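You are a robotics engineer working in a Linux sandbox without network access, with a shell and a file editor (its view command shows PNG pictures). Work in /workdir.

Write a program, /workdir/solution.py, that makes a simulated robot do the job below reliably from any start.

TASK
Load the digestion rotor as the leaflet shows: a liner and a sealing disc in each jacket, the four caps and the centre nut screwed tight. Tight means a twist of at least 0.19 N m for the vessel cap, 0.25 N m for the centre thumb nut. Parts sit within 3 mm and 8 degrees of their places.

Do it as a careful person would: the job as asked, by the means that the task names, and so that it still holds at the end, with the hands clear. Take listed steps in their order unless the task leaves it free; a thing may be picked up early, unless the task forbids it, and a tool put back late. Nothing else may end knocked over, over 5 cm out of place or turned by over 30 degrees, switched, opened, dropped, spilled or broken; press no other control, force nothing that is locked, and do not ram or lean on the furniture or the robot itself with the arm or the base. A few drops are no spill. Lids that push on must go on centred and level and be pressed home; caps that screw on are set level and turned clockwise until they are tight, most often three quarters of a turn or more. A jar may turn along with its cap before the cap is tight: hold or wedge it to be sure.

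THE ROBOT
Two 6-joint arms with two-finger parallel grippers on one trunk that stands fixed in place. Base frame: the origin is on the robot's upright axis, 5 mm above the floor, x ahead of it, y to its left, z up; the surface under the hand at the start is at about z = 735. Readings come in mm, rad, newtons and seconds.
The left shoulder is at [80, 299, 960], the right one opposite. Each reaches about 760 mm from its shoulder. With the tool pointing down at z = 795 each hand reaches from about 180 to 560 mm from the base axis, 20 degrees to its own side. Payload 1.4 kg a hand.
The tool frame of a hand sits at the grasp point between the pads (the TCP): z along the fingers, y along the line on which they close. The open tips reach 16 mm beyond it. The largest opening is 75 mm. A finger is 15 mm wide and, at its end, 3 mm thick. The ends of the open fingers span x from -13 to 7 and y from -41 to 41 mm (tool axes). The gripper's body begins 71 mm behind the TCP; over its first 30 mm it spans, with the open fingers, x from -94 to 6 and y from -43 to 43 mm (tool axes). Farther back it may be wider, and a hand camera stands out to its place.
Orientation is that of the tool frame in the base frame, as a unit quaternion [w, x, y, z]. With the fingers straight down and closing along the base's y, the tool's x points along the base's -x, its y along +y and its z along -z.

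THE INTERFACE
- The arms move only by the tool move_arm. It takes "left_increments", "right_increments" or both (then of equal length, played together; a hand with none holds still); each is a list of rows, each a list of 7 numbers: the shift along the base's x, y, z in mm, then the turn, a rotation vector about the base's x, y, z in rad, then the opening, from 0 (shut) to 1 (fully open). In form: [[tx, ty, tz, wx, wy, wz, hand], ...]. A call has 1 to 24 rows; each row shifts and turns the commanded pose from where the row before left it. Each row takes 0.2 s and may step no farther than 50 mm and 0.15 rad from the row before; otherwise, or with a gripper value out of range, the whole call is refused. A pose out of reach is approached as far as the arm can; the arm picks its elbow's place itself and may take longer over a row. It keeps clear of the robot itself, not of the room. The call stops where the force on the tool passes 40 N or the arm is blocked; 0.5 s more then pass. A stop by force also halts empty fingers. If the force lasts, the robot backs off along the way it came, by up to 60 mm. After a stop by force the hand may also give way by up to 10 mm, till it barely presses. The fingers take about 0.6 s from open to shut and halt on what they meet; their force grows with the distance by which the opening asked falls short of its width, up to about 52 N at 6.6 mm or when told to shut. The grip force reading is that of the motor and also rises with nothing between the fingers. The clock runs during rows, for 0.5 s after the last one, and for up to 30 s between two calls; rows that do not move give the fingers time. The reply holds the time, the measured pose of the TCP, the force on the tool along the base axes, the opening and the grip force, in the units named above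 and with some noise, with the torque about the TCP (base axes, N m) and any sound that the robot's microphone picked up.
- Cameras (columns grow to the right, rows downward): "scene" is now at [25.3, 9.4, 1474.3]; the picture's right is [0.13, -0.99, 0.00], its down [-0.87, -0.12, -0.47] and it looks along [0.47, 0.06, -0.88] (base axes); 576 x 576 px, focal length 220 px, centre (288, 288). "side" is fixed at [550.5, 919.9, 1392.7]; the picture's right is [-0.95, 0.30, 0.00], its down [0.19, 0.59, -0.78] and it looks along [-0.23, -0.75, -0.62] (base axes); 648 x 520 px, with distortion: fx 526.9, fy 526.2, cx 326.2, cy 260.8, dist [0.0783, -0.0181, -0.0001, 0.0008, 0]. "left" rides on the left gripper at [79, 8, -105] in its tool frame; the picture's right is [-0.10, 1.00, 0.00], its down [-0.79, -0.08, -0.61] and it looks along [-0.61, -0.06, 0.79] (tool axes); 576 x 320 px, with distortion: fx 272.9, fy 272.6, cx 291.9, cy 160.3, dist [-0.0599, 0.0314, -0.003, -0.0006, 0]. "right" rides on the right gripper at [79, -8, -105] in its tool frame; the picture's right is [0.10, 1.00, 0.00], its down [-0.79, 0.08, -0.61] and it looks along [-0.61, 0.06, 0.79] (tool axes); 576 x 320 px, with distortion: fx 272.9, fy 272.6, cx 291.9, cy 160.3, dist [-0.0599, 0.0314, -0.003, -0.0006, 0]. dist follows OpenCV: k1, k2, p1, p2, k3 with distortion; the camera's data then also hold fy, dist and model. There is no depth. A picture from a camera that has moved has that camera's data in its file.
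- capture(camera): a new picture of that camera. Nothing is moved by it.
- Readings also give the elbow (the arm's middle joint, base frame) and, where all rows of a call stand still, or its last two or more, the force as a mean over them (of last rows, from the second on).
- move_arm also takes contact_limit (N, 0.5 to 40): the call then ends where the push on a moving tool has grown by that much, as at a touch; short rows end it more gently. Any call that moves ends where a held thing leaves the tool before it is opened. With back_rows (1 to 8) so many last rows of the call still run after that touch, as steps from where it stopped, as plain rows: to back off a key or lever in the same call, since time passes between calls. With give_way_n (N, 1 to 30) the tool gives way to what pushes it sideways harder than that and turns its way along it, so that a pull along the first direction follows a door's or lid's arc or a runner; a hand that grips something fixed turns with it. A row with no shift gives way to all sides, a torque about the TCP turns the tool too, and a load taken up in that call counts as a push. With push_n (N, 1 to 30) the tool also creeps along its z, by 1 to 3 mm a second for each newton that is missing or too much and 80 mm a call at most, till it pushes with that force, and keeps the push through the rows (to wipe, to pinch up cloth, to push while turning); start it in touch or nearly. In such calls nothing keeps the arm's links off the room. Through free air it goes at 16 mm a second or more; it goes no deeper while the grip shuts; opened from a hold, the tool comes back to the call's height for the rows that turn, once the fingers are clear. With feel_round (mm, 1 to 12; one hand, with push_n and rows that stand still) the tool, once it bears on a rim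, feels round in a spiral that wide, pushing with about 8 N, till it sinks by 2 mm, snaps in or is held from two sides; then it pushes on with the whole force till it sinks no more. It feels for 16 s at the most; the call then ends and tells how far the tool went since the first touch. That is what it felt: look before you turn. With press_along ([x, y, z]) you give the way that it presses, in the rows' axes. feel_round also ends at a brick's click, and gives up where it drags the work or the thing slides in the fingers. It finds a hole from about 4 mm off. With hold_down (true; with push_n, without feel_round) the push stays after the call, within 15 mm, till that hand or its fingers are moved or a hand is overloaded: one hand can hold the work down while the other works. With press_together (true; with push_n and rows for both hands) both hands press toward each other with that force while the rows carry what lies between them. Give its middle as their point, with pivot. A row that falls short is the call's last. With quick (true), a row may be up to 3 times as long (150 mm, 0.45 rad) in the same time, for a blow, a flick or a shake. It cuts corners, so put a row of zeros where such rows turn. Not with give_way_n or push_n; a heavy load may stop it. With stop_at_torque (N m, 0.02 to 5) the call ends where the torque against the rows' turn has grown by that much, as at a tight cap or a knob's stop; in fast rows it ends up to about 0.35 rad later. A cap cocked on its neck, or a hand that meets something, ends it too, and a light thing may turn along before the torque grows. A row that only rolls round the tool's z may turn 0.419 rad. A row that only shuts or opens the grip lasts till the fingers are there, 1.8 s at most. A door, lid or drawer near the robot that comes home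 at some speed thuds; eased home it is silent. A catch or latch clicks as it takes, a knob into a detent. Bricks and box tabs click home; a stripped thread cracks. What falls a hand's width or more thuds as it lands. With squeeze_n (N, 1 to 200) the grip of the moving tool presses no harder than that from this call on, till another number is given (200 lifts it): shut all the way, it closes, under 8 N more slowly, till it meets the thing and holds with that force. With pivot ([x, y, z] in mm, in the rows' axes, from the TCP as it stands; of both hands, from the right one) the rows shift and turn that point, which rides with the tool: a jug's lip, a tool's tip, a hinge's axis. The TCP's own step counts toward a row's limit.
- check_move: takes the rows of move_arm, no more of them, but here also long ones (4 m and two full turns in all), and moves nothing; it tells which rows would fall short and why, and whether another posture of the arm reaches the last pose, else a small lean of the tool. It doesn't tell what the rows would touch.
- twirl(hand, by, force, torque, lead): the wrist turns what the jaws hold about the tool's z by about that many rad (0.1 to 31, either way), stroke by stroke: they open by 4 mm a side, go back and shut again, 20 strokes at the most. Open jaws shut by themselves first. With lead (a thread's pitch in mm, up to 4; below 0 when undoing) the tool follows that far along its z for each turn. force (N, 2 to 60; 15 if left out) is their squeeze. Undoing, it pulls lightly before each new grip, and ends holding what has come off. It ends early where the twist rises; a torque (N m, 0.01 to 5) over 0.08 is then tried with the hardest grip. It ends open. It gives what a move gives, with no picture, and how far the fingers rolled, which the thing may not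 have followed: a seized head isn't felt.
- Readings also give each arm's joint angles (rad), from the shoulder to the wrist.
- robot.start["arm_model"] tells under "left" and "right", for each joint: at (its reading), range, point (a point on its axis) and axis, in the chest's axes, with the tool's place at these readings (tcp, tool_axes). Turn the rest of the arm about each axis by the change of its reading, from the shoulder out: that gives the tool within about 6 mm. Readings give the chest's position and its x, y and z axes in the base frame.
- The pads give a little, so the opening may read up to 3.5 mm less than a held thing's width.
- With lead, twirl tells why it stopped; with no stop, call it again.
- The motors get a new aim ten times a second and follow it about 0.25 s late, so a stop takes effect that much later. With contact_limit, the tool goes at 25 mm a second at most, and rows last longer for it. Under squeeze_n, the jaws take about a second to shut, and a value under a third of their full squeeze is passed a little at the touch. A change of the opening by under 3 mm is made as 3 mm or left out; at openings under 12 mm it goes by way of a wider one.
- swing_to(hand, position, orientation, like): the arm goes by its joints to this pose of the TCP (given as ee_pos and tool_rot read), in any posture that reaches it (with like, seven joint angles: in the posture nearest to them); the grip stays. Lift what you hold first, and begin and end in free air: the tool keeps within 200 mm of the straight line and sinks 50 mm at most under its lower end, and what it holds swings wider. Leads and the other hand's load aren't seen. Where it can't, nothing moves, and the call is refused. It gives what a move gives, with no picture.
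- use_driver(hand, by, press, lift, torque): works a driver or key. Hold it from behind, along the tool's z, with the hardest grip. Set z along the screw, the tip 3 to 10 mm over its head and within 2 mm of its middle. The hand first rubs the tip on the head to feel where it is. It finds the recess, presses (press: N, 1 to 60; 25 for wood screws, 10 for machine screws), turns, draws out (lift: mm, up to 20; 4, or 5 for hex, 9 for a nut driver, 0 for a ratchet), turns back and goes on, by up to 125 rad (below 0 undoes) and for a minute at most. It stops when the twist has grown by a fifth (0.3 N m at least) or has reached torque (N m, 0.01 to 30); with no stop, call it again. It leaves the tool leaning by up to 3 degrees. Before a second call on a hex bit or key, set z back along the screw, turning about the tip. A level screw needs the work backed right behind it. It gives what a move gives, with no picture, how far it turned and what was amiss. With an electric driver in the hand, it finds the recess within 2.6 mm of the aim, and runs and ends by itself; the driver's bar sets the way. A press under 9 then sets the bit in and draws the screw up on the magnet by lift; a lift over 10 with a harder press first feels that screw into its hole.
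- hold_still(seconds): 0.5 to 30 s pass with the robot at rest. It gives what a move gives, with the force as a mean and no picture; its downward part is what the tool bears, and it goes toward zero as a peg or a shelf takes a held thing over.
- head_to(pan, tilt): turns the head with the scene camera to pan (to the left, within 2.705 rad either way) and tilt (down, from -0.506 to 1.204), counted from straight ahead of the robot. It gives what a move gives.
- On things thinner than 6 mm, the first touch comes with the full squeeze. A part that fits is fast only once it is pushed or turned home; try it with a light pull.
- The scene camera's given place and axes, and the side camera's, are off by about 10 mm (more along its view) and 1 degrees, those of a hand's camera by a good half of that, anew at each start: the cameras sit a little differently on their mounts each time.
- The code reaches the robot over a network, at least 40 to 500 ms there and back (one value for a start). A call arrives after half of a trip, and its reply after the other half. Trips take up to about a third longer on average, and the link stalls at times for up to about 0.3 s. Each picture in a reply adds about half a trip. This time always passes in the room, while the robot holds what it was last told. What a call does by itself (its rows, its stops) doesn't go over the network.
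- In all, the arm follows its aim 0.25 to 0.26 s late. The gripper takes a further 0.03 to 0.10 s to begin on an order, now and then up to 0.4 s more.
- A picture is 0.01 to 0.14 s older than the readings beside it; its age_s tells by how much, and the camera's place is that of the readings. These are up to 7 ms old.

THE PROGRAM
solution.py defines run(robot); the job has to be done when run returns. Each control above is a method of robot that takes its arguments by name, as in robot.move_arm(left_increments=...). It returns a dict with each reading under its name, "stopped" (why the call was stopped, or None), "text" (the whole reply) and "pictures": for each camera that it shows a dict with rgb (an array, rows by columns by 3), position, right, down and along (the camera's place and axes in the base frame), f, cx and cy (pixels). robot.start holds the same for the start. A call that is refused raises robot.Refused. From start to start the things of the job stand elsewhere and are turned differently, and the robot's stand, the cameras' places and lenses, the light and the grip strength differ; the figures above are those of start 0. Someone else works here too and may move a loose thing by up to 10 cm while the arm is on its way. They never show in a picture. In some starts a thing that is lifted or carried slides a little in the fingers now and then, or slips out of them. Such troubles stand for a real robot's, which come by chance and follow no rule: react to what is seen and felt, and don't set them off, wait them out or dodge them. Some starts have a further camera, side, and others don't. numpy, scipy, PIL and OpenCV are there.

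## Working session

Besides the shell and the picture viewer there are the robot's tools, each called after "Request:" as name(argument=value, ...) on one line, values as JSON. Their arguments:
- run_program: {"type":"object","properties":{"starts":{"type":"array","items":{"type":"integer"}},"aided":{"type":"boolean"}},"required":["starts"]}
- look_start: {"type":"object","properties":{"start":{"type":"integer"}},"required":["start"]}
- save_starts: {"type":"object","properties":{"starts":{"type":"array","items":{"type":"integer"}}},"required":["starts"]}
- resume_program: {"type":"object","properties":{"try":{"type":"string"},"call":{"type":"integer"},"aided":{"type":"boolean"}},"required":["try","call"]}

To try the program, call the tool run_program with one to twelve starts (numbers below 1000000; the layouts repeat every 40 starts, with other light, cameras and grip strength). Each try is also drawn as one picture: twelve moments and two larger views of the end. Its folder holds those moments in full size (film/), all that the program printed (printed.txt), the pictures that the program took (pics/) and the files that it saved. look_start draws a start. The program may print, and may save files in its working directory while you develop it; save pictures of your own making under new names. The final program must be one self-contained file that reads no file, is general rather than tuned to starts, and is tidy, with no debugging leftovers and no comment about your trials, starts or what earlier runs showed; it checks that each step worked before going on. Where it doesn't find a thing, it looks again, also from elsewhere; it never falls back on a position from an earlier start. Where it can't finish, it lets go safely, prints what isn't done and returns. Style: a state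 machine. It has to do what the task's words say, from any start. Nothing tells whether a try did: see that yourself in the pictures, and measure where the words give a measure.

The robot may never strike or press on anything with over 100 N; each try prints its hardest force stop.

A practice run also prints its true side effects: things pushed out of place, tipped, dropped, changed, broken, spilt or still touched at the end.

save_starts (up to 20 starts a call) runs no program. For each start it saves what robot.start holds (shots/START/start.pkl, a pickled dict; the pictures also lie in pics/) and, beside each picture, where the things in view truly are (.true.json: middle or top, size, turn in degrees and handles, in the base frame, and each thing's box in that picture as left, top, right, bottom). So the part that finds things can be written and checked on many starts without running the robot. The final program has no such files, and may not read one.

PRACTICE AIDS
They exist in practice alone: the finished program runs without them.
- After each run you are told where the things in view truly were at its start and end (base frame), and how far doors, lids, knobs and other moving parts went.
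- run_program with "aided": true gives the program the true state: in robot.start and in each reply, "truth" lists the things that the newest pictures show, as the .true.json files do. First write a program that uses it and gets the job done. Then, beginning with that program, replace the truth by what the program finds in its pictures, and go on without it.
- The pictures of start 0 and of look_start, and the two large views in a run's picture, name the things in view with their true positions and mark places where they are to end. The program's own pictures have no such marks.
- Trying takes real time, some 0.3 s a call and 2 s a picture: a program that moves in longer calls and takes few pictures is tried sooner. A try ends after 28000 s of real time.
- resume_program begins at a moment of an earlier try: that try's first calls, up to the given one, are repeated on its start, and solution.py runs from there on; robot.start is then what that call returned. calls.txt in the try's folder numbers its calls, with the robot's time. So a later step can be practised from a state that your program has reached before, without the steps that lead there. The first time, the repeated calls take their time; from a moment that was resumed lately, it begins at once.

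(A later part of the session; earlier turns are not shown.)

```bash
cd /workdir; cat src/50_world.py
```

```text
# ---------------------------------------------------------------- finding and tracking things

def read_angles(side, reply):
    """Joint readings, sharpened with the finer reading of the TCP's place."""
    joints, sign = reply[side + '_joint angles'], 1 if side == 'left' else -1
    q = np.array([-sign * joints[0], joints[1], joints[3], joints[4], sign * (joints[5] - PI / 2), sign * joints[6]])
    shifts = jacobian(q)[:3]
    error = reply[side + '_ee_pos'] - ARM_BASE[side] - forward(q)[0]
    return q + shifts.T @ np.linalg.solve(shifts @ shifts.T + EYE * 170.0 ** 2, error)


def workspace(step):
    """Points of the bench, in its frame, on which a part may stand."""
    spots = grid(np.arange(110, 860, step), np.arange(-860, 900, step), [0])
    return spots[np.hypot(spots[:, 0] - ARM_BASE['left'][0], abs(spots[:, 1]) - ARM_BASE['left'][1]) < 810]


def window(middle, reach, step):
    steps = np.arange(-(reach // step), reach // step + 1) * step
    return middle + grid(steps, steps, [0])


def resting_poses(kind, tumbled):
    """Ways in which a part can rest: its foot as seen from the spot under its middle, and its axes."""
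    poses = [(np.zeros(3), EYE)]
    if tumbled and kind is not SHIELD:
        poses.append((up(kind.height), rx(PI)))
        for angle in np.arange(24) * PI / 12:
            poses.append((rz(angle) @ [-kind.height / 2, 0, (kind.radius + kind.body.radius) / 2], rz(angle) @ ry(PI / 2)))
    return poses


Fit = namedtuple('Fit', 'support count means cov')


class World:
    """Where everything is, as far as the pictures have shown."""
    SOCKET_RIMS = np.vstack([np.vstack([circle(20.6, 32, 6), circle(23.8, 32, 6) @ rz(PI / 6)]) + socket
                             for socket in SOCKETS])

    def __init__(self, start):
        self.belief = belief = Belief()
        self.bench = Frame(belief, None, up(738), EYE, [0, 0, 10, 0, 0, 0])
        self.head = Frame(belief, None, np.zeros(3), EYE, np.zeros(6))
        self.tools = {side: Tool(belief, side, read_angles(side, start)) for side in SIDES}
        self.cameras = {'scene': Frame(belief, self.head, np.zeros(3), EYE, [10, 10, 16, .02, .02, .02])}
        for side, tool in self.tools.items():
            (p, R), (eye, axes) = forward(tool.q), picture_pose(start['pictures'][side])
            self.cameras[side] = Frame(belief, tool, (eye - ARM_BASE[side] - p) @ R, R.T @ axes, [7, 6, 8, .012, .012, .012])
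        self.rotor = Thing(belief, ROTOR)
        self.parts = []
        self.mounts_known = set()
        self.clutter = None
        self.bench_edges = None
        self.spots = workspace(2.7)     # where a part may be
        self.dismissed = []             # kinds and places at which no such part was to be had

    def located(self):
        return [thing for thing in [self.rotor] + self.parts if thing.parent]

    def loose(self, kind):
        return [part for part in self.parts if part.parent is self.bench and part.kind is kind]

    def missing(self):
        """The kinds of which not all parts are located."""
        return [kind for kind in (SHIELD, JACKET, CAP, DISC, LINER, NUT)
                if sum(part.kind is kind for part in self.located()) < kind.count]

    def spare(self, kind):
        """A part of this kind that is not located."""
        for part in self.parts:
            if part.kind is kind and not part.parent:
                return part
        self.parts.append(Thing(self.belief, kind))
        return self.parts[-1]

    def view(self, name, picture):
        if name == 'scene':
            self.head.p, self.head.R = picture_pose(picture)
        return View(picture, self.cameras[name], list(self.tools.values()), self.bench.p[2])

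    def observe(self, name, picture):
        """Confirm and sharpen the places of the things in a picture, and forget those that are gone."""
        view, rotor, tool = self.view(name, picture), self.rotor, self.tools.get(name)
        if tool and tool.gap > 30 and all(part.parent is not tool for part in self.parts):
            self.fit_fingers(view)
        if rotor.parent is None or self.in_view(view, rotor) and self.confirm(view, rotor) is False:
            self.find_rotor(view)
        if tool and rotor.seen_in is view and not rotor.flats_known and all(part.parent is not rotor for part in self.parts):
            self.find_socket_flats(view)
        for part in sorted(self.parts, key=lambda part: norm(part.centre() - view.eye)):
            if part.parent in (self.bench, rotor, view.camera.parent) and self.in_view(view, part) and \
                    self.confirm(view, part) is False:
                if part.parent is self.bench and self.gone(view, part):
                    part.parent = None
        return view

    def find_bench(self, view):
        """Find the bench top's four edges. Where the robot hides it, it may go on a little."""
        xs, ys, middle = np.arange(60, 1100, 4), np.arange(-960, 961, 4), self.rotor.p if self.rotor.parent else [520, 0, 0]
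        cells = grid(xs, ys, [0]).reshape(len(xs), len(ys), 3)
        pixels = view.project(cells + self.bench.p)
        colours = view.sample(cv2.GaussianBlur(view.rgb, (0, 0), 1.2), pixels) + 6
        light, blueness = np.log(colours[..., 1]), np.log(colours[..., 2] / colours[..., 0])
        visible = ndimage.binary_erosion(view.sample(view.hidden, pixels, 1.0) < 0.5, iterations=4)
        plain = (abs(light - 4.75) < 0.35) & (abs(blueness - 0.2) < 0.1) & (ndimage.morphological_gradient(light, 5) < 0.13)
        plain = ndimage.binary_opening(plain, iterations=3)[visible]

        def plain_shares(angle):
            """The share of plain bench top in each strip, for strips across and along a direction."""
            strips = np.clip(np.rint((cells[visible] - middle) @ rz(angle) / 4).astype(int) + 250, 0, 500).T
            bands = abs(strips[1] - 250) < 110, abs(strips[0] - 265) < 60
            return np.array([(np.bincount(strip[band], plain[band], 501) + 2) / (np.bincount(strip[band], None, 501) + 4)
                             for strip, band in zip(strips, bands)])

        angle = max(np.arange(-25, 26) * PI / 180, key=lambda angle: np.square(np.diff(plain_shares(angle))).sum())
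        bare = plain_shares(angle) < [[0.2], [0.07]]
        bare[:, 225:276], bare[:, [0, -1]] = False, True
        self.bench_edges = middle, rz(angle), -4 * bare[:, 250::-1].argmax(1) - 6, 4 * bare[:, 250:].argmax(1) + 6
        hidden = view.sample(view.hidden, view.project(self.spots + self.bench.p), 1.0) > 0.5
        self.spots = self.spots[self.from_edge(self.spots) > np.where(hidden, -100, -10)]

    def from_edge(self, points):
        middle, axes, low, high = self.bench_edges
        local = ((points - middle) @ axes)[:, :2]
        return np.minimum(local - low, high - local).min(1)

    def in_view(self, view, thing):
        offset = thing.centre() - view.eye
        return (view.camera.parent is self.head or norm(offset) < 480) and offset @ view.axes[:, 2] > 0.45 * norm(offset)

    def gone(self, view, part):
        """Whether the view shows much of a part's place, and nothing of its colour there."""
        body, (p, R) = part.kind.body, part.pose()
        points = np.vstack([circle(0.7 * body.radius, z, 8) for z in np.linspace(body.bottom, body.top, 5)]) @ R.T + p
        nearer = [thing for thing in self.located()
                  if thing is not part and norm(thing.centre() - view.eye) < norm(part.centre() - view.eye)]
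        filled, visible = view.shows(body.colour, points, view.mask_of(nearer, 2))
        return visible > 0.5 and filled < 0.2

    def doubt(self, view, thing):
        """Uncertainty in mm of a thing's place across the line of sight."""
        relative, centre = thing.motions() - view.camera.motions(), thing.centre()
        shift = relative[:3] + np.cross(relative[3:].T, centre).T
        across = np.cross(shift.T, unit(centre - view.eye)).T
        return math.sqrt(np.trace(across @ self.belief.cov @ across.T))

    def fit(self, view, frame, shift=None, reaches=(6, 4, 2.5, 2)):
        """Fit a thing or the fingers to a view, beginning with a shift. Leaves the belief as it was."""
        belief = self.belief
        prior, change, cov, outline = belief.means(), np.zeros(len(belief.cov)), belief.cov, None
        if shift is not None:
            middle, (p, R) = up((frame.kind.body.bottom + frame.kind.body.top) / 2), frame.pose()
            mark = Outline(view, frame, np.array([middle, middle]), None, None, None)
            mark.found, mark.normals, mark.trust = view.project(p + R @ middle + shift), np.eye(2), np.ones(2)
            for _ in range(2):
                change, _ = mark.correct(prior, change, math.inf)
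        for count, reach in enumerate(reaches):
            if count % 2 == 0:
                outline = Outline.of_fingers(view, frame) if isinstance(frame, Tool) else \
                    Outline.of_thing(view, frame, self.located())
            if len(outline.points) < 16:
                break
            outline.search(reach)
            for tolerance in (reach, 0.55 * reach):
                change, cov = outline.correct(prior, change, tolerance)
        fitted = Fit(outline.support() if len(outline.points) >= 16 else 0.0, len(outline.points), belief.means(), cov)
        self.adopt(view, prior, belief.cov)
        return fitted

    def adopt(self, view, means, cov):
        self.belief.cov = cov
        self.belief.set_means(means, np.zeros(len(cov)))
        view.eye, view.axes = view.camera.pose()

    def accept(self, view, thing, fitted):
        self.adopt(view, fitted.means, fitted.cov)
        thing.support, thing.seen_in = fitted.support, view
        close = view.camera.parent is not self.head and fitted.count > 30
        thing.certain |= fitted.support > (0.68 if close else 0.9 if thing.upright() else 1)

    def fit_fingers(self, view):
        """Learn how the camera sits on its hand from where it shows the fingers."""
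        camera, tool = view.camera, view.camera.parent
        if tool.side not in self.mounts_known:
            outline = Outline.of_fingers(view, tool)
            placed, _, normals = Outline.trace(view, tool, outline.points, outline.tangents)
            dark = ramp(view.rgb.max(2), 105, 65)
            for step, margin in ((2.5, 7), (0.7, 3)):
                shifts = step * grid(*[np.arange(-8, 9)] * 3)
                pixels = view.project(placed - (shifts @ tool.pose()[1].T)[:, None])
                inward = margin * normals * outline.darker[:, None]
                scores = (view.sample(dark, pixels + inward) - view.sample(dark, pixels - inward)).mean(1)
                camera.p = camera.p + shifts[np.argmax(scores - (norm(shifts) / 200) ** 2)]
                view.eye, view.axes = camera.pose()
        fitted = self.fit(view, tool, reaches=(3, 2) if tool.side in self.mounts_known else (8, 6, 4, 3, 2))
        if fitted.support > 0.6:
            self.adopt(view, fitted.means, fitted.cov)
            self.mounts_known.add(tool.side)
        view.mask_robot()

    def rotor_scores(self, view, spots, yaws):
        """How much it looks as if the rotor, with what it carries, stood on each spot at each yaw."""
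        spots = (spots + self.bench.p)[:, None]
        plate, visible = view.shows(WHITE, spots + circle(82, 16, 24), view.hidden)
        plate = plate - view.shows(WHITE, spots + circle(100, 10, 24), view.hidden)[0]
        marks = [(NAVY, self.SOCKET_RIMS)]
        for kind in (JACKET, CAP):
            cores = [part.p + circle(10, z, 4) for part in self.parts if part.parent is self.rotor and part.kind is kind
                     for z in (0.4 * kind.height, 0.8 * kind.height)]
            marks += [(kind.body.colour, np.vstack(cores))] if cores else []
        scores = [plate + np.mean([view.shows(colour, spots + points @ rz(yaw).T, view.hidden)[0]
                                   for colour, points in marks], 0) for yaw in yaws]
        return np.array(scores).T / 2 * ramp(visible, 0.1, 0.4)[:, None]

    def best_rotor_pose(self, view, spots, yaws):
        scores = self.rotor_scores(view, spots, yaws)
        spot, yaw = np.unravel_index(scores.argmax(), scores.shape)
        return scores.max(), spots[spot], yaws[yaw]

    def rough_shift(self, view, thing, outline):
        """Where a thing seems to be if its place is too unsure for its edges to be found at once."""
        doubt, scale = self.doubt(view, thing), view.mm_per_pixel(thing.centre())
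        if thing.parent is not self.bench or doubt < 1.5 * scale:
            return None
        step = max(1.5 * scale, doubt / 7)
        shifts = window(np.zeros(3), min(3.5 * doubt + 4, 80), step)
        if thing is self.rotor and doubt > 5:
            scores = self.rotor_scores(view, thing.p + shifts, [bearing(thing.R[:, 0])])[:, 0]
        else:
            scores = outline.scan(shifts, step / scale)
        return shifts[np.argmax(scores - 0.01 * (norm(shifts) / doubt) ** 2)]

    def confirm(self, view, thing):
        """Look for a thing at or near its place. True if it is there, False if not, None if the place is hidden."""
        outline = Outline.of_thing(view, thing, self.located())
        if len(outline.points) < 20:
            return None
        if thing.parent is view.camera.parent:
            drift, pivot = np.array([.5, .06, .5, .003, .012, .003]), GRIP_POINT
        else:
            drift, pivot = np.array([.3, .3, 0, 0, 0, .004]) * (thing.parent is self.bench), None
        cov, fits = self.belief.cov, []
        for scale in (1, 20):
            self.belief.cov = cov.copy()
            thing.loosen(scale * drift, pivot)
            fits.append(self.fit(view, thing, self.rough_shift(view, thing, outline),
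                                 (6, 4, 2.5, 2) if scale == 1 else (12, 9, 6, 4, 2.5, 2)))
            if fits[0].support > 0.75 or not drift.any():
                break
        self.belief.cov = cov
        best = fits[-1] if fits[-1].support > max(0.6, fits[0].support + 0.12) else fits[0]
        if best.support > 0.5:
            self.accept(view, thing, best)
        return best.support > 0.5

    def try_poses(self, view, thing, parent, poses, sigma, needed, pivot=None):
        """Fit a thing from each of several poses and keep the best, if its outline has the needed support."""
        belief = self.belief
        former, means, cov, fits = thing.parent, belief.means(), belief.cov, []
        for p, R in poses:
            belief.cov = cov.copy()
            thing.put(parent, p, R, sigma, pivot)
            fits.append(self.fit(view, thing, reaches=(9, 6, 4, 3, 2.5, 2)[2 * (view.camera.parent is self.head):]))
        best = max(fits, key=lambda fitted: fitted.support * min(1, fitted.count / 22))
        if best.support * min(1, best.count / 22) < needed:
            thing.parent = former
            self.adopt(view, means, cov)
            return False
        self.accept(view, thing, best)
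        return True

    def find_rotor(self, view):
        rotor = self.rotor
        yaw = bearing(rotor.R[:, 0]) if rotor.parent else 0.0
        spots = window(rotor.p, 150, 7) if rotor.parent else workspace(8)
        spots = spots[np.argsort(-self.rotor_scores(view, spots, [yaw])[:, 0])[:40]]
        _, spot, yaw = self.best_rotor_pose(view, spots, yaw + np.arange(-18, 18) * PI / 36)
        score, spot, yaw = self.best_rotor_pose(view, window(spot, 8, 2), yaw + np.arange(-3, 4) * PI / 120)
        if rotor.parent:
            turned = wrap(yaw - bearing(rotor.R[:, 0]), PI / 2)
            nearest = bearing(rotor.R[:, 0]) + turned
            trials = [([nearest], 0.58), ([nearest - PI / 2 * np.sign(turned)], 0.75)]
        else:
            trials = [([yaw, yaw + PI / 2], 0.5)]
        for yaws, needed in trials if score > 0.25 else []:
            if self.try_poses(view, rotor, self.bench, [(spot, rz(yaw)) for yaw in yaws], [30, 30, 0, 0, 0, .2], needed):
                break

    def find_socket_flats(self, view):
        """The sockets' places repeat with each quarter turn of the rotor, their flats do not."""
        rotor, scores = self.rotor, []
        for _ in range(2):
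            rotor.R = rotor.R @ rz(PI / 2)
            outline = Outline.of_thing(view, rotor, self.located())
            rims = (outline.colours == NAVY).any(1)
            outline.search(3)
            scores.append(np.sum((outline.trust * np.exp(-0.5 * (outline.misses() / 0.7) ** 2))[rims]) / (rims.sum() + 30))
        if scores[0] > scores[1]:
            rotor.R = rotor.R @ rz(PI / 2)
        rotor.flats_known = abs(scores[0] - scores[1]) > 0.12

    def find_missing(self, view):
        for tumbled in (False, True):
            for kind in self.missing():
                self.find_parts(view, kind, tumbled)

    def find_parts(self, view, kind, tumbled):
        """Search the view for parts of a kind that are not located."""
        from_head, mask = view.camera.parent is self.head, view.mask_of(self.located(), 1)
        middles = self.spots + self.bench.p + up(15 if tumbled else (kind.body.bottom + kind.body.top) / 2)
        near = (view.mm_per_pixel(middles) < 1.7) | from_head
        probes = middles[near, None] + circle(0.5 * kind.body.radius, 0, 3)
        spots = self.spots[near][view.shows(kind.body.colour, probes, mask)[0] > 0.3]
        taken = [(other.centre(), other.kind.radius + kind.radius - 8) for other in self.located() if other.parent is self.bench]
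        for place, radius in taken + [(place, 20) for dismissed, place in self.dismissed if dismissed is kind and from_head]:
            spots = spots[norm(spots[:, :2] - place[:2]) > radius]
        spots, poses = spots[::len(spots) // 6000 + 1], resting_poses(kind, tumbled)
        scores = np.array([view.match(kind, self.bench.p + spots + foot, R[:, 2], mask) for foot, R in poses]).T
        for _ in range(kind.count + 8):
            if kind not in self.missing() or not scores.size or scores.max() < 0.25:
                return
            here = np.flatnonzero(norm(spots - spots[scores.max(1).argmax()]) < kind.radius + 15)
            local = scores[here]
            ranked = [0] + [k for k in np.argsort(-local.max(0))[:5] if k and local[:, k].max() > local.max() - 0.15]
            guesses = [(spots[here[local[:, k].argmax()]] + poses[k][0], poses[k][1]) for k in ranked]
            part = self.spare(kind)
            part.flats_known = part.certain = False
            needed = 0.68 + 0.3 * max(0.0, 0.6 - local.max())
            self.try_poses(view, part, self.bench, guesses, [20, 20, .2, .003, .003, .3], needed)
            scores[here] = 0

    def find_ends(self, view, part):
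        """Turn a loose part end for end if a close view bears out more of its outline so. True if it is turned."""
        belief, fits = self.belief, []
        cov = belief.cov
        for _ in range(2):
            part.p, part.R, belief.cov = part.p + part.R[:, 2] * part.kind.height, part.R @ rx(PI), cov.copy()
            part.loosen([3, 3, 0, 0, 0, .05], part.centre() - self.bench.p)
            fits.append(self.fit(view, part))
        belief.cov = cov
        turned, kept = (fitted.count * (fitted.support - 0.5) for fitted in fits)
        if turned > kept + 2:
            self.accept(view, part, fits[0])
        return turned > kept + 2

    def find_held(self, view, part):
        """Find a part that has slid or swung in the fingers."""
        down = -part.parent.pose()[1][2]
        poses = [(GRIP_POINT + ry(swing) @ (part.p - GRIP_POINT) + slide * down, ry(swing) @ part.R)
                 for swing in np.arange(-4, 5) * 0.2 for slide in (0, 8)]
        return self.try_poses(view, part, part.parent, poses, [6, .4, 6, .02, .15, .02], 0.6, GRIP_POINT)

    def find_seated(self, view, part, base, foot, R):
        """Find a part in its seat or caught above it."""
        heights = np.arange(0, part.kind.entry - part.kind.seat + 8, 5)
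        return self.try_poses(view, part, base, [(foot + up(height), R) for height in heights], [.7, .7, 4, .06, .06, .05], 0.55)

    def find_flats(self, view, jacket):
        """Find how a jacket's six-sided foot is turned about its axis, if the view shows its lower edge."""
        R, scores, angles = jacket.R, [], np.arange(30) * PI / 90
        for angle in angles:
            jacket.R = R @ rz(angle)
            outline = Outline.of_thing(view, jacket, self.located())
            if np.sum(outline.points[:, 2] < 1) < 8:
                break
            outline.search(2)
            scores.append(np.mean((outline.trust * np.exp(-0.5 * (outline.misses() / 0.7) ** 2))[outline.points[:, 2] < 19]))
        jacket.R = R
        if len(scores) == len(angles) and max(scores) > 0.3:
            jacket.R = R @ rz(angles[np.argmax(ndimage.gaussian_filter1d(scores, 1.5, mode='wrap'))])
            jacket.flats_known = True
```

```bash
cd /workdir; cat src/60_plan.py src/70_arm.py
```

```text
# ---------------------------------------------------------------- keeping clear

class Clutter:
    """Whatever else stands on the bench, as far as a view from the head shows it."""
    STEP, CORNER, SHAPE = 8.0, np.array([60.0, -960.0, 0.0]), (120, 240, 44)

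    def __init__(self, world, view):
        self.bench = world.bench
        smooth = cv2.GaussianBlur(view.rgb, (0, 0), 1.0) + 6
        light, warmth = smooth[..., 1], np.log(smooth[..., 0] / smooth[..., 2])
        known = view.mask_of(world.located(), 10)
        other = ((light < 78) | (light > 172) | (abs(warmth + 0.19) > 0.17)) & (known < 0.5)
        floor = (light > 150) & (warmth < 0.04)
        heights = np.arange(self.SHAPE[2]) * self.STEP
        cells = self.CORNER + self.bench.p + self.STEP * grid(*map(np.arange, self.SHAPE[:2]), [0])
        standing = np.flatnonzero(view.sample(other.astype(np.float32), view.project(cells)) > 0.5)
        pixels = view.project(cells[standing, None] + heights[:, None] * up(1))
        filled = np.where(heights < 100, view.sample(other.astype(np.float32), pixels, 1.0),
                          view.sample((other & ~floor).astype(np.float32), pixels, 1.0)) > 0.5
        solid = np.zeros((len(cells), len(heights)), bool)
        solid[standing] = (np.cumsum(~filled, 1) <= heights / 60) & filled
        solid = ndimage.binary_opening(solid.reshape(self.SHAPE), np.ones((2, 2, 1)))
        self.field = self.STEP * (ndimage.distance_transform_edt(~solid) - ndimage.distance_transform_edt(solid))

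    def distances(self, points):
        cells = np.clip(np.rint((points - self.bench.p - self.CORNER) / self.STEP), 0, np.array(self.SHAPE) - 1)
        return self.field[tuple(cells.astype(int).T)]


class Obstacles:
    """The things as upright columns, with the bench, the robot's chest plate and the clutter."""

    def __init__(self, world, without=()):
        self.bench_z, self.clutter = world.bench.p[2], world.clutter
        columns = list(BODY_COLUMNS)
        for thing in world.located():
            if thing in without or isinstance(thing.parent, Tool):
                continue
            (p, R), kind = thing.pose(), thing.kind
            if kind in (ROTOR, SHIELD):
                columns += [(*(p + R @ solid.at)[:2], solid.radius, p[2] + solid.top) for solid in kind.solids]
            else:
                shares = (0.5,) if abs(R[2, 2]) > 0.98 else (0.2, 0.5, 0.8)
                columns += [(*(p + R[:, 2] * kind.height * share)[:2], kind.radius, top_of(thing)[2]) for share in shares]
        self.columns = np.array(columns, float)

    def clearance(self, points):
        """Distance from the nearest of the points to the nearest thing, up to 60 mm."""
        low, high = points.min(0), points.max(0)
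        x, y, radius, top = self.columns.T
        near = (np.hypot(x - np.clip(x, low[0], high[0]), y - np.clip(y, low[1], high[1])) < radius + 60) & (top + 60 > low[2])
        if not near.any():
            return 60.0
        points = points[points[:, 2] < top[near].max() + 60]
        beside = np.hypot(points[:, :1] - x[near], points[:, 1:2] - y[near]) - radius[near]
        above = points[:, 2:] - top[near]
        return min(60.0, np.where((beside > 0) & (above > 0), np.hypot(beside, above), np.maximum(beside, above)).min())

    def room(self, points):
        """Distances to the things, the chest plate, the bench and the clutter."""
        return np.array([self.clearance(points), (abs(points) - CHEST_PLATE[1]).max(1).min(),
                         points[:, 2].min() - self.bench_z, self.clutter.distances(points).min() if self.clutter else 60.0])


def carried_points(part):
    """Points on a held part, in the tool frame."""
    rims = [circle(solid.radius, z, 24 if solid.radius > 40 else 10) for solid in part.kind.solids
            for z in np.linspace(solid.bottom, solid.top, 2 + int((solid.top - solid.bottom) / 15))]
    rims += [circle(radius, 0, 16) for radius in np.arange(12, part.kind.radius - 15, 16)]
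    return np.vstack(rims) @ part.R.T + part.p


def between(a, b, shift, turn):
    """Joint angles from a to b, without a, in steps that move the TCP no more than this."""
    poses = [forward(q) for q in np.linspace(a, b, 7)]
    pace = max(max(norm(p1 - p0) / shift, norm(rotv(R1 @ R0.T)) / turn) for (p0, R0), (p1, R1) in zip(poses, poses[1:]))
    count = max(1, math.ceil(max(6 * pace, abs(b - a).max() / (2 * turn))))
    return list(np.linspace(a, b, count + 1)[1:])


def route(tool, goal, shape, obstacles):
    """Corners, in joint angles, of a way to the goal that keeps the hand and its load clear."""
    start, margin = tool.q, np.array([30.0, 30.0, 30.0, 20.0])

    def place(q):
        p, R = tool.pose_at(q)
        return shape @ R.T + p

    def raised(q, height):
        p, R = tool.pose_at(q)
        rise = max(0.0, obstacles.bench_z + height - p[2])
        straight = tool.solve(p + up(rise), R)
        if joint_margin(straight) > 0.05 and abs(straight - q).max() < 0.8:
            return straight
        return q - np.eye(6)[1] * rise / max(300.0, apart(p, ARM_BASE[tool.side]))

    ends = [(place(q), obstacles.room(place(q))) for q in (start, goal)]

    def shortfall(corners, enough):
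        worst = 0.0
        for a, b in zip([start] + corners, corners):
            for q in between(a, b, 14, 0.12):
                points = place(q)
                needed = np.min([margin] + [room - 3 + 0.15 * norm(points[0] - end[0]) for end, room in ends], 0)
                worst = max(worst, ((needed - obstacles.room(points)) * [1, 1, 1, 0.4]).max())
                if worst >= enough:
                    return worst
        return worst

    ways = [[goal]] + [[raised(start, height), raised(goal, height), goal] for height in range(110, 400, 35)]
    chance = np.random.default_rng(0)
    for height in np.tile([180, 240, 300], 8):
        a, b = raised(start, height), raised(goal, height)
        detour = (a + b) / 2 + [0, -0.2, 0.2, 0, 0, 0] + chance.normal(0, 0.2, 6)
        ways.append([a, np.clip(detour, JOINT_LOW + 0.1, JOINT_HIGH - 0.1), b, goal])
    best, least = None, math.inf
    for corners in ways:
        lacking = shortfall(corners, least)
        if lacking < least:
            best, least = corners, lacking
        if least < 3:
            break
    return best


# ---------------------------------------------------------------- choosing grasps

YAW_STEP = PI / 24
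YAWS = np.arange(48) * YAW_STEP
TILTS = np.r_[-0.6, -0.4, -0.2, np.arange(12) * 0.1]
HOVER = 42.0
DRAG_GAP, DRAG_COST = 3.0, 25.0
SIGHT_LINE = np.linspace([79, 0, -105], [12, 0, 5], 10)

# The hand, tilt and yaw to take a part by, and its seat or else a spot on the bench.
# laying: the tool's axes at that spot, if the part cannot be stood upright there.
# dragging: the tool's pose from the part's top, if the part is not lifted but drawn there.
Plan = namedtuple('Plan', 'cost part side tilt yaw seat spot laying dragging', defaults=(None,) * 4)


def pick_gap(kind):
    return kind.width + 20


def release_gap(kind):
    return kind.width + 10


def low_view(kind):
    """The cost of each tilt at which the hand's camera hardly sees the held part's foot and its seat."""
    return lack(0.5 if kind.height > 50 else 0.65, TILTS[:, None], 0.12)


def grip_place(part):
    """The point of a part that is to come between the fingertips."""
    (p, R), kind = part.pose(), part.kind
    return p + R[:, 2] * (kind.grip if R[2, 2] > -0.7 else max(kind.body.bottom + 2, kind.height / 2))


def lack(value, wanted, scale):
    return (np.maximum(0, wanted - value) / scale) ** 2


def posture_cost(tool, p, R, shape, obstacles, rise):
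    """How awkward it is to come straight down by the rise to this pose; infinite if it cannot be done."""
    q = tool.solve(p, R)
    if joint_margin(q) < 0.03:
        return math.inf
    margin = min(joint_margin(q), joint_margin(tool.solve(p + up(rise), R)))
    if margin < 0.03:
        return math.inf
    points = shape @ R.T + p
    things, plate, bench, clutter = obstacles.room(points)
    least = min(things, points[shape[:, 2] < -30, 2].min() - obstacles.bench_z)
    if least < 2.5 or plate < -4 or bench < -1:
        return math.inf
    blind = obstacles.room(SIGHT_LINE @ R.T + p)[:2].min() < 6
    return lack(least, 16, 5) + lack(plate, 16, 5) + min(12, lack(clutter, 16, 8)) + 2 * blind + \
        lack(margin, 0.25, 0.12) + lack(q[2], 1.0, 0.35) + 0.5 * q[4] ** 4 + 0.15 * q[5] ** 2 + 10 * tool.trouble_at(q)


def posture_costs(world, point, gap, obstacles, rise, tilts=TILTS, yaws=YAWS):
    """The cost of having a point between the fingertips, by hand, tilt and yaw."""
    costs, shape = np.full((2, len(tilts), len(yaws)), math.inf), hand_points(gap)
    for s, t, y in np.ndindex(costs.shape):
        offset = point - ARM_BASE[SIDES[s]]
        if norm(offset[:2]) < 560 + 290 * abs(tilts[t]) and abs(wrap(yaws[y] - bearing(offset))) < 2.6:
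            R = tool_axes(yaws[y], tilts[t])
            costs[s, t, y] = posture_cost(world.tools[SIDES[s]], point - R @ GRIP_POINT, R, shape, obstacles, rise)
    return costs


def best_pair(taking, putting, turn=None):
    """Cheapest hand, tilt and yaw to take a part by; turn is what it must be turned by, up to sixths of a turn."""
    if turn is None:
        later = putting.min(2, keepdims=True)
    else:
        first, sixth = math.floor(turn / YAW_STEP), len(YAWS) // 6
        putting = np.maximum(putting, np.roll(putting, -1, 2))
        later = np.min([np.roll(putting, -first - sixth * k, 2) for k in range(6)], 0)
    total = taking + later + 4 * (TILTS[:, None] - 0.4) ** 2
    s, t, y = np.unravel_index(total.argmin(), total.shape)
    return total.min(), SIDES[s], TILTS[t], YAWS[y]


def free_spots(world, part, count):
    """A few places of the bench, well apart and best first, where the part may be set down."""
    spots = grid(np.arange(250, 560, 15), np.arange(-480, 481, 15), [world.bench.p[2]])
    x, y, radius, _ = Obstacles(world, [part]).columns.T
    space = np.minimum((np.hypot(spots[:, :1] - x, spots[:, 1:2] - y) - radius).min(1), world.clutter.distances(spots))
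    space = space - part.kind.radius
    merit = np.where(space > 25, np.minimum(space, 70) - 0.1 * np.hypot(spots[:, 0] - 350, spots[:, 1]), -math.inf)
    chosen = []
    while len(chosen) < count and merit.max() > -math.inf:
        chosen.append(spots[merit.argmax()])
        merit[norm(spots - chosen[-1]) < 90] = -math.inf
    return chosen


def bench_costs(world, part, point, tilts=TILTS, yaws=YAWS):
    return posture_costs(world, point, pick_gap(part.kind), Obstacles(world, [part]), HOVER, tilts, yaws)


def plan_righting(world, part):
    """How to set a fallen part down a quarter turn nearer to upright, or else so that this can be done next."""
    kind, axis, quarter = part.kind, part.pose()[1][:, 2], 16
    tilts, yaws, lying = np.arange(-11, 14) * PI / 2 / quarter, YAWS[::2], axis[2] > -0.7
    first_yaws = bearing(axis) + np.array([0, PI]) if lying else yaws
    taking = bench_costs(world, part, grip_place(part), tilts, first_yaws)
    plans = [Plan(math.inf, part, None, 0, 0)]
    for spot in free_spots(world, part, 5):
        flat = bench_costs(world, part, spot + up(kind.radius), tilts, yaws)
        standing = bench_costs(world, part, spot + up(kind.grip), tilts, yaws).min(2)
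        standing = np.pad(standing, ((0, 0), (quarter, quarter)), constant_values=math.inf)
        raised = standing[:, 2 * quarter:], standing[:, :-2 * quarter]
        onward = [(flat + costs[..., None]).min((0, 1)) for costs in raised]
        onward = [np.minimum(onward[way], np.roll(onward[1 - way], len(yaws) // 2)) for way in (0, 1)]
        for s, t, y in np.argwhere(taking < math.inf):
            plan = Plan(taking[s, t, y], part, SIDES[s], tilts[t], first_yaws[y], None, spot)
            if lying:
                plans.append(plan._replace(cost=plan.cost + raised[y][s, t]))
            for end, way in [(t, y)] if lying else [(t + quarter, 0), (t - quarter, 1)]:
                if 0 <= end < len(tilts):
                    costs = flat[s, end] + onward[way]
                    plans.append(plan._replace(cost=plan.cost + costs.min() + 4, laying=tool_axes(yaws[costs.argmin()], tilts[end])))
    return min(plans, key=lambda plan: plan.cost)


def top_of(part):
    axis, kind = part.pose()[1][:, 2], part.kind
    return part.centre() + up(abs(axis[2]) * kind.height / 2 + norm(axis[:2]) * kind.radius)


def plan_dragging(world, part):
    """How to draw a part that the fingers cannot get round to a better spot, with the shut fingertips on its top."""
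    obstacles, shape, top = Obstacles(world, [part]), hand_points(DRAG_GAP), top_of(part)

    def awkwardness(spot):
        track = np.linspace(top, spot, 4)[1:] * [1, 1, 0] + world.bench.p
        space = obstacles.room(track)[[0, 1, 3]].min() - part.kind.radius
        return min(apart(spot, base + [300, 0, 0]) for base in ARM_BASE.values()) + lack(space, 25, 3)

    spot = min(top + circle(60, 0, 16), key=awkwardness)
    plans = []
    for side, tool in world.tools.items():
        for skew, tilt, roll in grid((-0.5, 0, 0.5), np.arange(-14, 26) * 0.05, np.arange(-6, 7) * 0.32):
            R = tool_axes(bearing(top - ARM_BASE[side]) + skew, tilt) @ rz(roll)
            heights = shape @ R[2]
            tip = shape[heights < heights.min() + 2].mean(0)
            for share in (0.5, 0.25, 0) if tip[2] > 15 else ():     # a part drawn by its far side does not tip over
                offset = unit(top - spot) * share * part.kind.solids[-1].radius - R @ tip
                cost = posture_cost(tool, top + offset, R, shape, obstacles, 25)
                cost += 0.3 * posture_cost(tool, spot + offset, R, shape, obstacles, 25) if cost < math.inf else 0
                plans.append(Plan(DRAG_COST + cost + abs(tilt) + 30 * (0.5 - share), part, side, tilt, tool_yaw(R),
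                                  spot=spot, dragging=(offset, R)))
    return min(plans, key=lambda plan: plan.cost)


def longest_run(flags):
    """First index and length of the longest run of true flags round a circle."""
    best, length = (0, 0), 0
    for index, flag in enumerate(np.tile(flags, 2)):
        length = length + 1 if flag else 0
        if length > best[1]:
            best = (index - length + 1, length)
    return best


def best_stroke(costs, side):
    """The hand, the tilt and the range of yaws with which to turn something about the vertical."""
    choices = []
    for limit in (7, 15, 40):
        for s, t in np.ndindex(costs.shape[:2]):
            first, count = longest_run(costs[s, t] < limit)
            if count > 2:
                cost = 60 / (count - 1) + 0.4 * np.roll(costs[s, t], -first)[:count].mean() + 0.5 * (SIDES[s] != side) + limit
                choices.append((cost, SIDES[s], TILTS[t], first * YAW_STEP, (first + count - 1) * YAW_STEP))
    if not choices:
        raise Stopped('there is no room to turn the hand')
    return min(choices)[1:]


def viewing_angles(world, sides, target, skew):
    """A hand and its joint angles to look at a point, past the fingertips, from a safe distance."""
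    obstacles, sight, shape = Obstacles(world), np.array([-0.36, 0.0, 0.93]), hand_points(FULL_GAP)
    choices = grid(range(len(sides)), np.arange(-4, 5) * 0.4, np.arange(-2, 4) * 0.2 + 0.1, (270, 320, 380))
    costs = abs(choices - [0, skew, 0.3, 270]) @ [0.7, 1, 1.5, 0.006]
    for index, turn, tilt, distance in choices[np.argsort(costs)]:
        side = sides[int(index)]
        R = tool_axes(bearing(target - ARM_BASE[side]) + turn, tilt)
        p = target - R @ (distance * sight + world.cameras[side].p)
        q = world.tools[side].solve(p, R)
        if joint_margin(q) > 0.08 and world.tools[side].trouble_at(q) < 0.2 and \
                (obstacles.room(shape @ R.T + p) > [45, 45, 120, 30]).all() and \
                obstacles.room(target - np.linspace(110, distance, 8)[:, None] * (R @ sight))[:2].min() > 0:
            return side, q
    return None, None


# ---------------------------------------------------------------- moving

class Stopped(Exception):
    """A move ended early."""


def friction(q):
    """How far each joint comes to rest behind its aim."""
    return ([3.5, 5.5, 4.7, 5.8, 4.6, 3.3] + abs(gravity_load(q)) * [0, .85, .6, .3, .5, 0]) * 1e-3


class Arm:
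    """Moves one arm along joint angles, aiming ahead of each joint by what its friction holds back."""
    BIAS_DOUBT = np.diag(np.square([2, 2, 2, .012, .012, .012]))

    def __init__(self, robot, world, side, arms):
        self.robot, self.world, self.side, self.arms, self.tool = robot, world, side, arms, world.tools[side]
        self.given_mount = world.cameras[side].mean()
        self.rest = np.array([0.9 if side == 'left' else -0.9, -0.1, 1.6, 1.3, 0.0, 0.0])
        self.gap = FULL_GAP
        self.restart(robot.start)

    def restart(self, reply):
        """At the start and after any stop, the robot aims both arms at about where they are."""
        self.aim = self.command = read_angles(self.side, reply)
        self.sent = forward(self.command)
        self.bias, self.bias_doubt = np.r_[up(2), 0, 0, 0], self.BIAS_DOUBT    # a shift and turn added to each pose sent

    def held(self):
        return next((part for part in self.world.parts if part.parent is self.tool), None)

    def empty(self):
        return self.tool.gap < 15

    def read(self, q):
        self.tool.move(q, np.tanh((self.command - q) / 0.002))

    def send(self, commands, gap=None, **options):
        """Aim the motors at joint angles, a row each or more where a step is long; then move the fingers."""
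        pace, commands = 3 if options.get('quick') else 1, list(np.clip(commands, JOINT_LOW, JOINT_HIGH))
        steps = [(q, self.gap) for a, b in zip([self.command] + commands, commands)
                 for q in between(a, b, 40 * pace, 0.125 * pace)]
        steps += [] if gap is None else [(commands[-1], gap)]
        for first in range(0, len(steps), 24):
            rows = []
            for self.command, self.gap in steps[first:first + 24]:
                (p0, R0), (p, R) = self.sent, forward(self.command)
                self.sent = p, R = p + self.bias[:3], R @ rotm(self.bias[3:])
                rows.append([round(float(value), 6) for value in (*(p - p0), *rotv(R @ R0.T), self.gap / FULL_GAP)])
            reply = self.robot.move_arm(**{self.side + '_increments': rows}, **options)
            stopped = reply['stopped'] or 'out of reach' in reply['text'] and 'a row fell short'
            for arm in self.arms.values() if stopped else []:
                arm.restart(reply)
            self.tool.gap = reply[self.side + '_finger_gap']
            self.read(read_angles(self.side, reply))
            twisted = reply[self.side + '_wrist_torque'][2] > options.get('stop_at_torque', math.inf) + 0.08
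            slipped = self.gap == 0 and self.empty()
            if stopped or twisted or slipped:
                self.aim = self.tool.q
                self.tool.barred += [] if options or slipped else [commands[-1]]
                raise Stopped(stopped or ('the twist is high' if twisted else 'there is nothing between the fingers'))

    def follow(self, path, free=True, **options):
        """Go through the joint angles. In free air, learn from where the tool comes to rest."""
        path = np.array(path)
        self.aim = path[-1]
        path = np.where(abs(path - self.tool.q).max(0) < 0.002, self.tool.q, path)
        commands, heading, last = [], np.zeros(6), self.tool.q
        for q in path:
            moved = abs(q - last) > 0.0015
            heading, last = np.where(moved, np.sign(q - last), heading), np.where(moved, q, last)
            commands.append(q + friction(q) * heading)
        speed = abs(np.diff([self.tool.q, *path], axis=0)[-2:]).max()
        self.send(commands, **options)
        if free:
            self.learn_bias(math.hypot(0.0025, 0.06 * speed))

    def learn_bias(self, scatter):
        """Each joint comes to rest within about the scatter; what is left over is the bias."""
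        (p, R), (at, axes), joints = forward(self.aim), forward(self.tool.q), jacobian(self.tool.q)
        if norm(p - at) > 25:
            raise Stopped('the arm is held back')
        joints[3:] = axes.T @ joints[3:]
        gain = self.bias_doubt @ np.linalg.inv(self.bias_doubt + scatter ** 2 * joints @ joints.T + 0.1 * self.BIAS_DOUBT)
        limit = np.array([4, 4, 4, .012, .012, .012])
        self.bias = np.clip(self.bias + np.clip(gain @ np.r_[p - at, rotv(axes.T @ R)], -limit, limit), -3 * limit, 3 * limit)
        self.bias_doubt = self.bias_doubt - gain @ self.bias_doubt + 0.02 * self.BIAS_DOUBT

    def travel(self, goal):
        """Go to joint angles through free air."""
        held = self.held()
        shape = hand_points(max(self.gap, self.tool.gap))[::2]
        shape = np.vstack([shape, carried_points(held)]) if held else shape
        path = [self.tool.q]
        for corner in route(self.tool, goal, shape, Obstacles(self.world)):
            path += between(path[-1], corner, 34, 0.11)
        self.follow(path[1:-1] + [(path[-2] + 3 * goal) / 4, goal])

    def reach(self, p, R):
        goal = self.tool.solve(p, R)
        if joint_margin(goal) <= 0:
            raise Stopped('the pose is out of reach')
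        self.travel(goal)

    def glide(self, *legs, free=True):
        """Go along straight lines; each leg is a place, its axes and the length of a row."""
        path, (p0, R0) = [], self.tool.pose_at(self.aim)
        for p, R, step in legs:
            turn = rotv(R @ R0.T)
            count = max(1, math.ceil(max(norm(p - p0), 150 * norm(turn)) / step))
            path += [self.tool.solve(p0 + (p - p0) * k / count, rotm(turn * k / count) @ R0) for k in range(1, count + 1)]
            p0, R0 = p, R
        path = [q for q in path if joint_margin(q) > 0]
        if path:
            self.follow(self.allow_for_play(path), free)

    def allow_for_play(self, path):
        """The readings at which the joints, coming from where they are, are truly on the path."""
        slack = self.tool.errors[2]
        ahead = np.array(path) - self.tool.q - slack * self.tool.play
        return path - slack * np.where(abs(ahead) > 0.002, np.sign(ahead), self.tool.play)

    def rise(self, height, step=12.0):
        p, R = self.tool.pose()
        self.aim = self.tool.q + self.tool.errors[2] * self.tool.play
        self.glide((p + up(min(height, 10)), R, 5), (p + up(height), R, step))

    def off_by(self, p, R, point):
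        """How far a point of the tool frame is from where this pose would put it; height counts for less."""
        at, axes = self.tool.pose()
        return norm((at + axes @ point - p - R @ point) * [1, 1, 0.7])

    def settle(self, p, R, point, tolerance):
        for allowed in tolerance * np.array([1, 1, 1.4, 1.8]):
            if self.off_by(p, R, point) > allowed:
                self.glide((p, R, 5))

    def grip(self, gap):
        """Move the fingers, with the motors aimed where the joints are."""
        self.send([self.tool.q], gap)

    def park(self):
        if abs(self.tool.q - self.rest).max() > 0.1:
            self.travel(self.rest)

    def look(self):
        picture = self.robot.capture(camera=self.side)['pictures'][self.side]
        eye, axes = picture_pose(picture)
        R = axes @ self.given_mount[1].T
        q = inverse(eye - R @ self.given_mount[0] - ARM_BASE[self.side], R)
        if q is not None and abs(q - self.tool.q).max() < 0.05:
            self.read(q)
        return self.world.observe(self.side, picture)
```

```bash
cd /workdir; sed -n 1,300p src/80_job.py
```

```text
# ---------------------------------------------------------------- the job

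# A place for one part: the thing that takes it, and the foot of the seated part in that thing's frame.
Seat = namedtuple('Seat', 'kind base foot')
Thread = namedtuple('Thread', 'angle length torque')
THREADS = {CAP.name: Thread(6 * PI, 7.5, 0.19), NUT.name: Thread(12.16 * PI, 7.6, 0.25)}


class Job:
    """The state machine: each state is a method that returns the next state."""

    def __init__(self, robot):
        self.robot, self.world = robot, World(robot.start)
        self.arms = {}
        self.arms.update({side: Arm(robot, self.world, side, self.arms) for side in SIDES})
        self.arm = self.arms['left']
        self.plan = None
        self.tight = set()
        self.turned = 0.0           # how far the cap or nut in work has been turned
        self.found = 0              # how many things the last search left located
        self.setbacks = Counter()   # by part and state
        self.failed = []            # plans that did not work

    def run(self):
        state = self.survey
        while state:
            try:
                state = state()
            except (Stopped, self.robot.Refused) as trouble:
                print('A move did not go through:', trouble)
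                state = self.recover if self.may_retry(None, 'move', 40) else \
                    self.finish if self.may_retry(None, 'finish', 3) else self.report

    # ---- looking

    def use(self, side):
        if side != self.arm.side:
            self.arm.park()
        self.arm = self.arms[side]
        return self.arm

    def glance(self):
        return self.world.observe('scene', self.robot.capture(camera='scene')['pictures']['scene'])

    def overview(self):
        for arm in self.arms.values():
            arm.park()
        return self.glance()

    def look_at(self, target, skew=0.0, sides=None):
        sides = sides or sorted(SIDES, key=lambda side: side != self.arm.side)
        side, q = viewing_angles(self.world, sides, target, skew)
        if side is None:
            return None
        arm = self.use(side)
        arm.gap = FULL_GAP
        arm.travel(q)
        return arm.look()

    def dismiss(self, part):
        self.world.dismissed += [] if part.certain else [(part.kind, part.centre())]
        part.parent = None

    def find_in(self, view):
        """Find missing parts in a view, and look more closely at those that may be something else."""
        if view is None:
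            return
        self.world.find_missing(view)
        for part in self.world.parts:
            for skew in (0, 0.8):
                if part.parent is self.world.bench and not part.certain:
                    self.look_at(part.centre(), skew)
            if part.parent is self.world.bench and not part.certain:
                self.dismiss(part)

    # ---- planning

    def may_retry(self, part, step, limit):
        self.setbacks[part, step] += 1
        return self.setbacks[part, step] <= limit

    def failures(self, part):
        return [plan for plan in self.failed if plan.part is part]

    def taking_costs(self, part):
        costs = bench_costs(self.world, part, grip_place(part))
        for plan in self.failures(part):
            likeness = np.exp(-(wrap(YAWS - plan.yaw) / 0.5) ** 2 - ((TILTS[:, None] - plan.tilt) / 0.3) ** 2)
            costs[SIDES.index(plan.side)] += 2 * likeness
            costs += 1
        return costs

    def seated(self, kind, base=None):
        return [part for part in self.world.parts
                if part.kind is kind and isinstance(part.parent, Thing) and base in (None, part.parent)]

    def slack(self):
        return [part for part in self.seated(CAP) + self.seated(NUT) if part not in self.tight]

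    def open_seats(self, kind):
        rotor = self.world.rotor
        if kind is JACKET:
            return [Seat(kind, rotor, socket + up(kind.seat)) for socket in SOCKETS
                    if all(apart(socket, jacket.p) > 20 for jacket in self.seated(JACKET))]
        bases, floor = ([rotor], 0) if kind.count == 1 else (self.seated(JACKET), JACKET.seat)
        return [Seat(kind, base, up(kind.seat - floor)) for base in bases if not self.seated(kind, base)]

    def around(self, kind, base):
        """The obstacles for a hand that works on a part of this kind: all but the stack that the part is on."""
        if base is self.world.rotor:
            return Obstacles(self.world, [] if kind is JACKET else [base] + self.seated(kind))
        return Obstacles(self.world, [base] + [part for part in self.world.parts if part.parent is base])

    @staticmethod
    def place_of(seat):
        p, R = seat.base.pose()
        mouth = p + R @ (seat.foot + up(seat.kind.entry - seat.kind.seat))
        return mouth - up(seat.kind.entry - seat.kind.seat)

    def make_plan(self, parts, seats):
        """The cheapest way to bring one of the upright parts to one of the seats, if need be by way of the bench."""
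        world, kind = self.world, parts[0].kind
        taking = [self.taking_costs(part) for part in parts]
        putting = [posture_costs(world, self.place_of(seat) + up(kind.grip), release_gap(kind),
                                 self.around(kind, seat.base), kind.entry - kind.seat + 22) + low_view(kind) for seat in seats]
        plans = []
        for part, take in zip(parts, taking):
            turn = bearing(world.rotor.R[:, 0]) - bearing(part.R[:, 0]) if part.flats_known else None
            for seat, put in zip(seats, putting):
                cost, side, tilt, yaw = best_pair(take, put, turn)
                plans.append(Plan(cost + (side != self.arm.side), part, side, tilt, yaw, seat))
        if min(plan.cost for plan in plans) > 6:
            part, take = min(zip(parts, taking), key=lambda pair: pair[1].min())
            for spot in free_spots(world, part, 5):
                relay = bench_costs(world, part, spot + up(kind.grip))
                cost, side, tilt, yaw = best_pair(take, relay)
                onward = min(best_pair(relay, put)[0] for put in putting)
                plans.append(Plan(cost + onward + 4, part, side, tilt, yaw, None, spot))
        return min(plans, key=lambda plan: plan.cost)

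    def holding_pose(self, foot, yaw):
        """The pose of the tool, at this yaw, that holds its part upright with the foot there."""
        part = self.arm.held()
        R = tool_axes(0, math.atan2(-part.R[0, 2], -part.R[2, 2]))
        swing = np.cross(R @ part.R[:, 2], up(1))
        R = rz(yaw) @ rotm(unit(swing) * lean(R @ part.R)) @ R
        return foot - R @ part.p, R

    def matching_yaw(self, yaw):
        """The nearest yaw of the tool at which a held jacket's flats match the sockets'."""
        part = self.arm.held()
        if part.kind is not JACKET or not self.plan.seat:
            return yaw
        flats = self.holding_pose(np.zeros(3), yaw)[1] @ part.R[:, 0]
        return yaw + wrap(bearing(self.world.rotor.R[:, 0]) - bearing(flats), PI / 3)

    def best_holding_yaw(self, foot, obstacles, rise):
        shape = hand_points(release_gap(self.arm.held().kind))
        yaws = {round(wrap(self.matching_yaw(yaw)), 4) for yaw in YAWS}
        cost, yaw = min((posture_cost(self.arm.tool, *self.holding_pose(foot, yaw), shape, obstacles, rise), yaw)
                        for yaw in yaws)
        return yaw if cost < math.inf else None

    def over_seat(self, height):
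        """The pose that holds the part over its seat; after two misses the aim is varied."""
        misses = self.setbacks[self.plan.part, 'insert']
        shift, twist = (rz(2.4 * misses) @ [0.6 * misses, 0, 0], 0.04 * misses * (-1) ** misses) if misses > 1 else (0, 0)
        return self.holding_pose(self.place_of(self.plan.seat) + up(height) + shift, self.matching_yaw(self.plan.yaw) + twist)

    def height_over_seat(self):
        return self.plan.part.pose()[0][2] - self.place_of(self.plan.seat)[2]

    def touched_rotor(self, hard=1.0):
        self.world.rotor.loosen(hard * np.array([.5, .5, 0, 0, 0, .01]))

    def misfit(self, foot, allowed):
        """Look at the part just let go: how far it is from sitting level with its foot there. None if it is gone."""
        world, part, base = self.world, self.plan.part, self.plan.seat.base
        R, misfit = rz(bearing(part.pose_in(base)[1][:, 0])), 0.0
        part.put(world.bench, *part.pose_in(world.bench), [3, 3, 4, .06, .06, .05])
        view = self.arm.look()
        world.find_seated(view, part, base, foot, R)
        if part.seen_in is view:
            p, axes = part.pose_in(base)
            misfit = max(p[2] - foot[2], 22 * lean(axes), 0.4 * apart(p, foot))
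        if misfit < allowed:
            part.put(base, foot, R, [.3, .3, .1, 0, 0, .02] if base is world.rotor else np.zeros(6))
        return misfit if part.seen_in is view or not world.gone(view, part) else None

    def take_back(self, lost=False):
        """Count a part that does not sit in its seat as loose, or as lost."""
        part, bench = self.plan.part, self.world.bench
        part.put(bench, *part.pose_in(bench), [2, 2, 2, .05, .05, .05])
        if lost:
            self.dismiss(part)
        self.failed.append(self.plan)
        return self.choose

    def turn(self, target):
        """Turn the seated cap or nut stroke by stroke until it has been turned so far clockwise in all.

        True if the twist has stopped the hand twice running before that."""
        part, seat, kind = self.plan.part, self.plan.seat, self.plan.part.kind
        thread, sense, stops = THREADS[kind.name], np.sign(target - self.turned), 0
        lowest = self.place_of(seat) + up(kind.grip - thread.length)
        costs = posture_costs(self.world, lowest, release_gap(kind), self.around(kind, seat.base), 35)
        side, tilt, low, high = best_stroke(costs, self.arm.side)
        arm, middle = self.use(side), (low + high) / 2

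        def pose(yaw, rise=0.0):
            R = tool_axes(yaw, tilt)
            return grip_place(part) + up(rise - 1) - R @ GRIP_POINT, R

        def arc(start, end, step, rise=0.0):
            yaws = np.linspace(start, end, math.ceil(abs(end - start) / step) + 1)[1:]
            path = [arm.tool.solve(*pose(yaw, rise)) for yaw in yaws]
            if any(q is None for q in path):
                raise Stopped('the stroke is out of reach')
            return path

        def yaw_now():
            return middle + wrap(tool_yaw(arm.tool.pose()[1]) - middle)

        arm.gap = release_gap(kind)
        arm.reach(*pose(middle, 28))
        arm.look()
        if arm.off_by(*pose(middle, 28), GRIP_POINT) > 20:
            raise Stopped('the rotor has moved')
        arm.settle(*pose(middle, 28), GRIP_POINT, 3.5)
        arm.glide((*pose(middle), 6))
        while stops < 2 and sense * (target - self.turned) > 0:
            start, end = middle + sense * (high - middle) * np.array([not stops, -1])
            arm.follow(arc(yaw_now(), start, 0.3), quick=True)
            self.touched_rotor(1 + 4 * stops)
            arm.look()
            arm.settle(*pose(start), GRIP_POINT, 2.5)
            arm.grip(0)
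            start = yaw_now()
            brisk = 0 if stops else thread.angle - 1 - self.turned
            slow_from = end if sense < 0 else max(end, start - max(0.08, brisk))
            try:
                arm.follow(arc(start, slow_from, 0.22, -1.5 * sense) + arc(slow_from, end, 0.04, -1.5), free=False,
                           quick=True, stop_at_torque=thread.torque + (0.05 if sense > 0 else 0.5))
                stops = 0
            except Stopped:
                stops = stops + 1 if abs(start - yaw_now()) < 0.35 or sense > 0 and self.turned > thread.angle + 1 else 1
            self.turned += start - yaw_now()
            part.p = seat.foot - up(thread.length * np.clip(self.turned / thread.angle, 0, 1))
            arm.grip(release_gap(kind))
        arm.rise(30)
        self.touched_rotor(5)
        return stops == 2

    def abandon(self):
        """Note that the plan did not work, and get the hand free for another."""
        self.failed.append(self.plan)
        if self.arm.held():
            self.plan.part.flats_known = False
            return self.set_down
        self.arm.rise(HOVER)
        return self.choose

    # ---- states

    def survey(self):
        """Find everything from above, then learn each arm's errors by looking at the rotor."""
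        world = self.world
        for side in SIDES:
            world.fit_fingers(world.view(side, self.robot.start['pictures'][side]))
        view = self.overview()
        world.find_bench(view)
        world.find_missing(view)
        world.clutter = Clutter(world, view)
        for spot in grid((420, 560, 280), (0, 180, -180, 360, -360), [world.bench.p[2] + 30]):
            if world.rotor.parent is None:
                self.look_at(spot)
        if world.rotor.parent is None:
            return self.finish
        for side in ('right', 'left'):
            for skew in (0.8, -0.8):
                self.look_at(world.rotor.pose()[0] + up(30), skew, [side])
        return self.search

    def search(self):
        """Look for what is missing: from the head, then from the hands, beginning where it was last known."""
        world = self.world
        if world.missing() or not all(part.certain for part in world.located()):
            for _ in range(3):
                dismissed = len(world.dismissed)
                self.find_in(self.overview())
                if len(world.dismissed) == dismissed:
                    break
        spots = list(grid((200, 340, 480, 620), np.arange(-630, 631, 180), [world.bench.p[2] + 15]))
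        spot = self.plan.part.centre() if self.plan else np.array([200.0, 450.0, 0.0])
        while spots and world.missing():
            spot = spots.pop(int(np.argmin([apart(other, spot) + 2 * other[0] * (not self.plan) for other in spots])))
            self.find_in(self.look_at(spot))
        self.found = len(world.located())
        return self.choose
```

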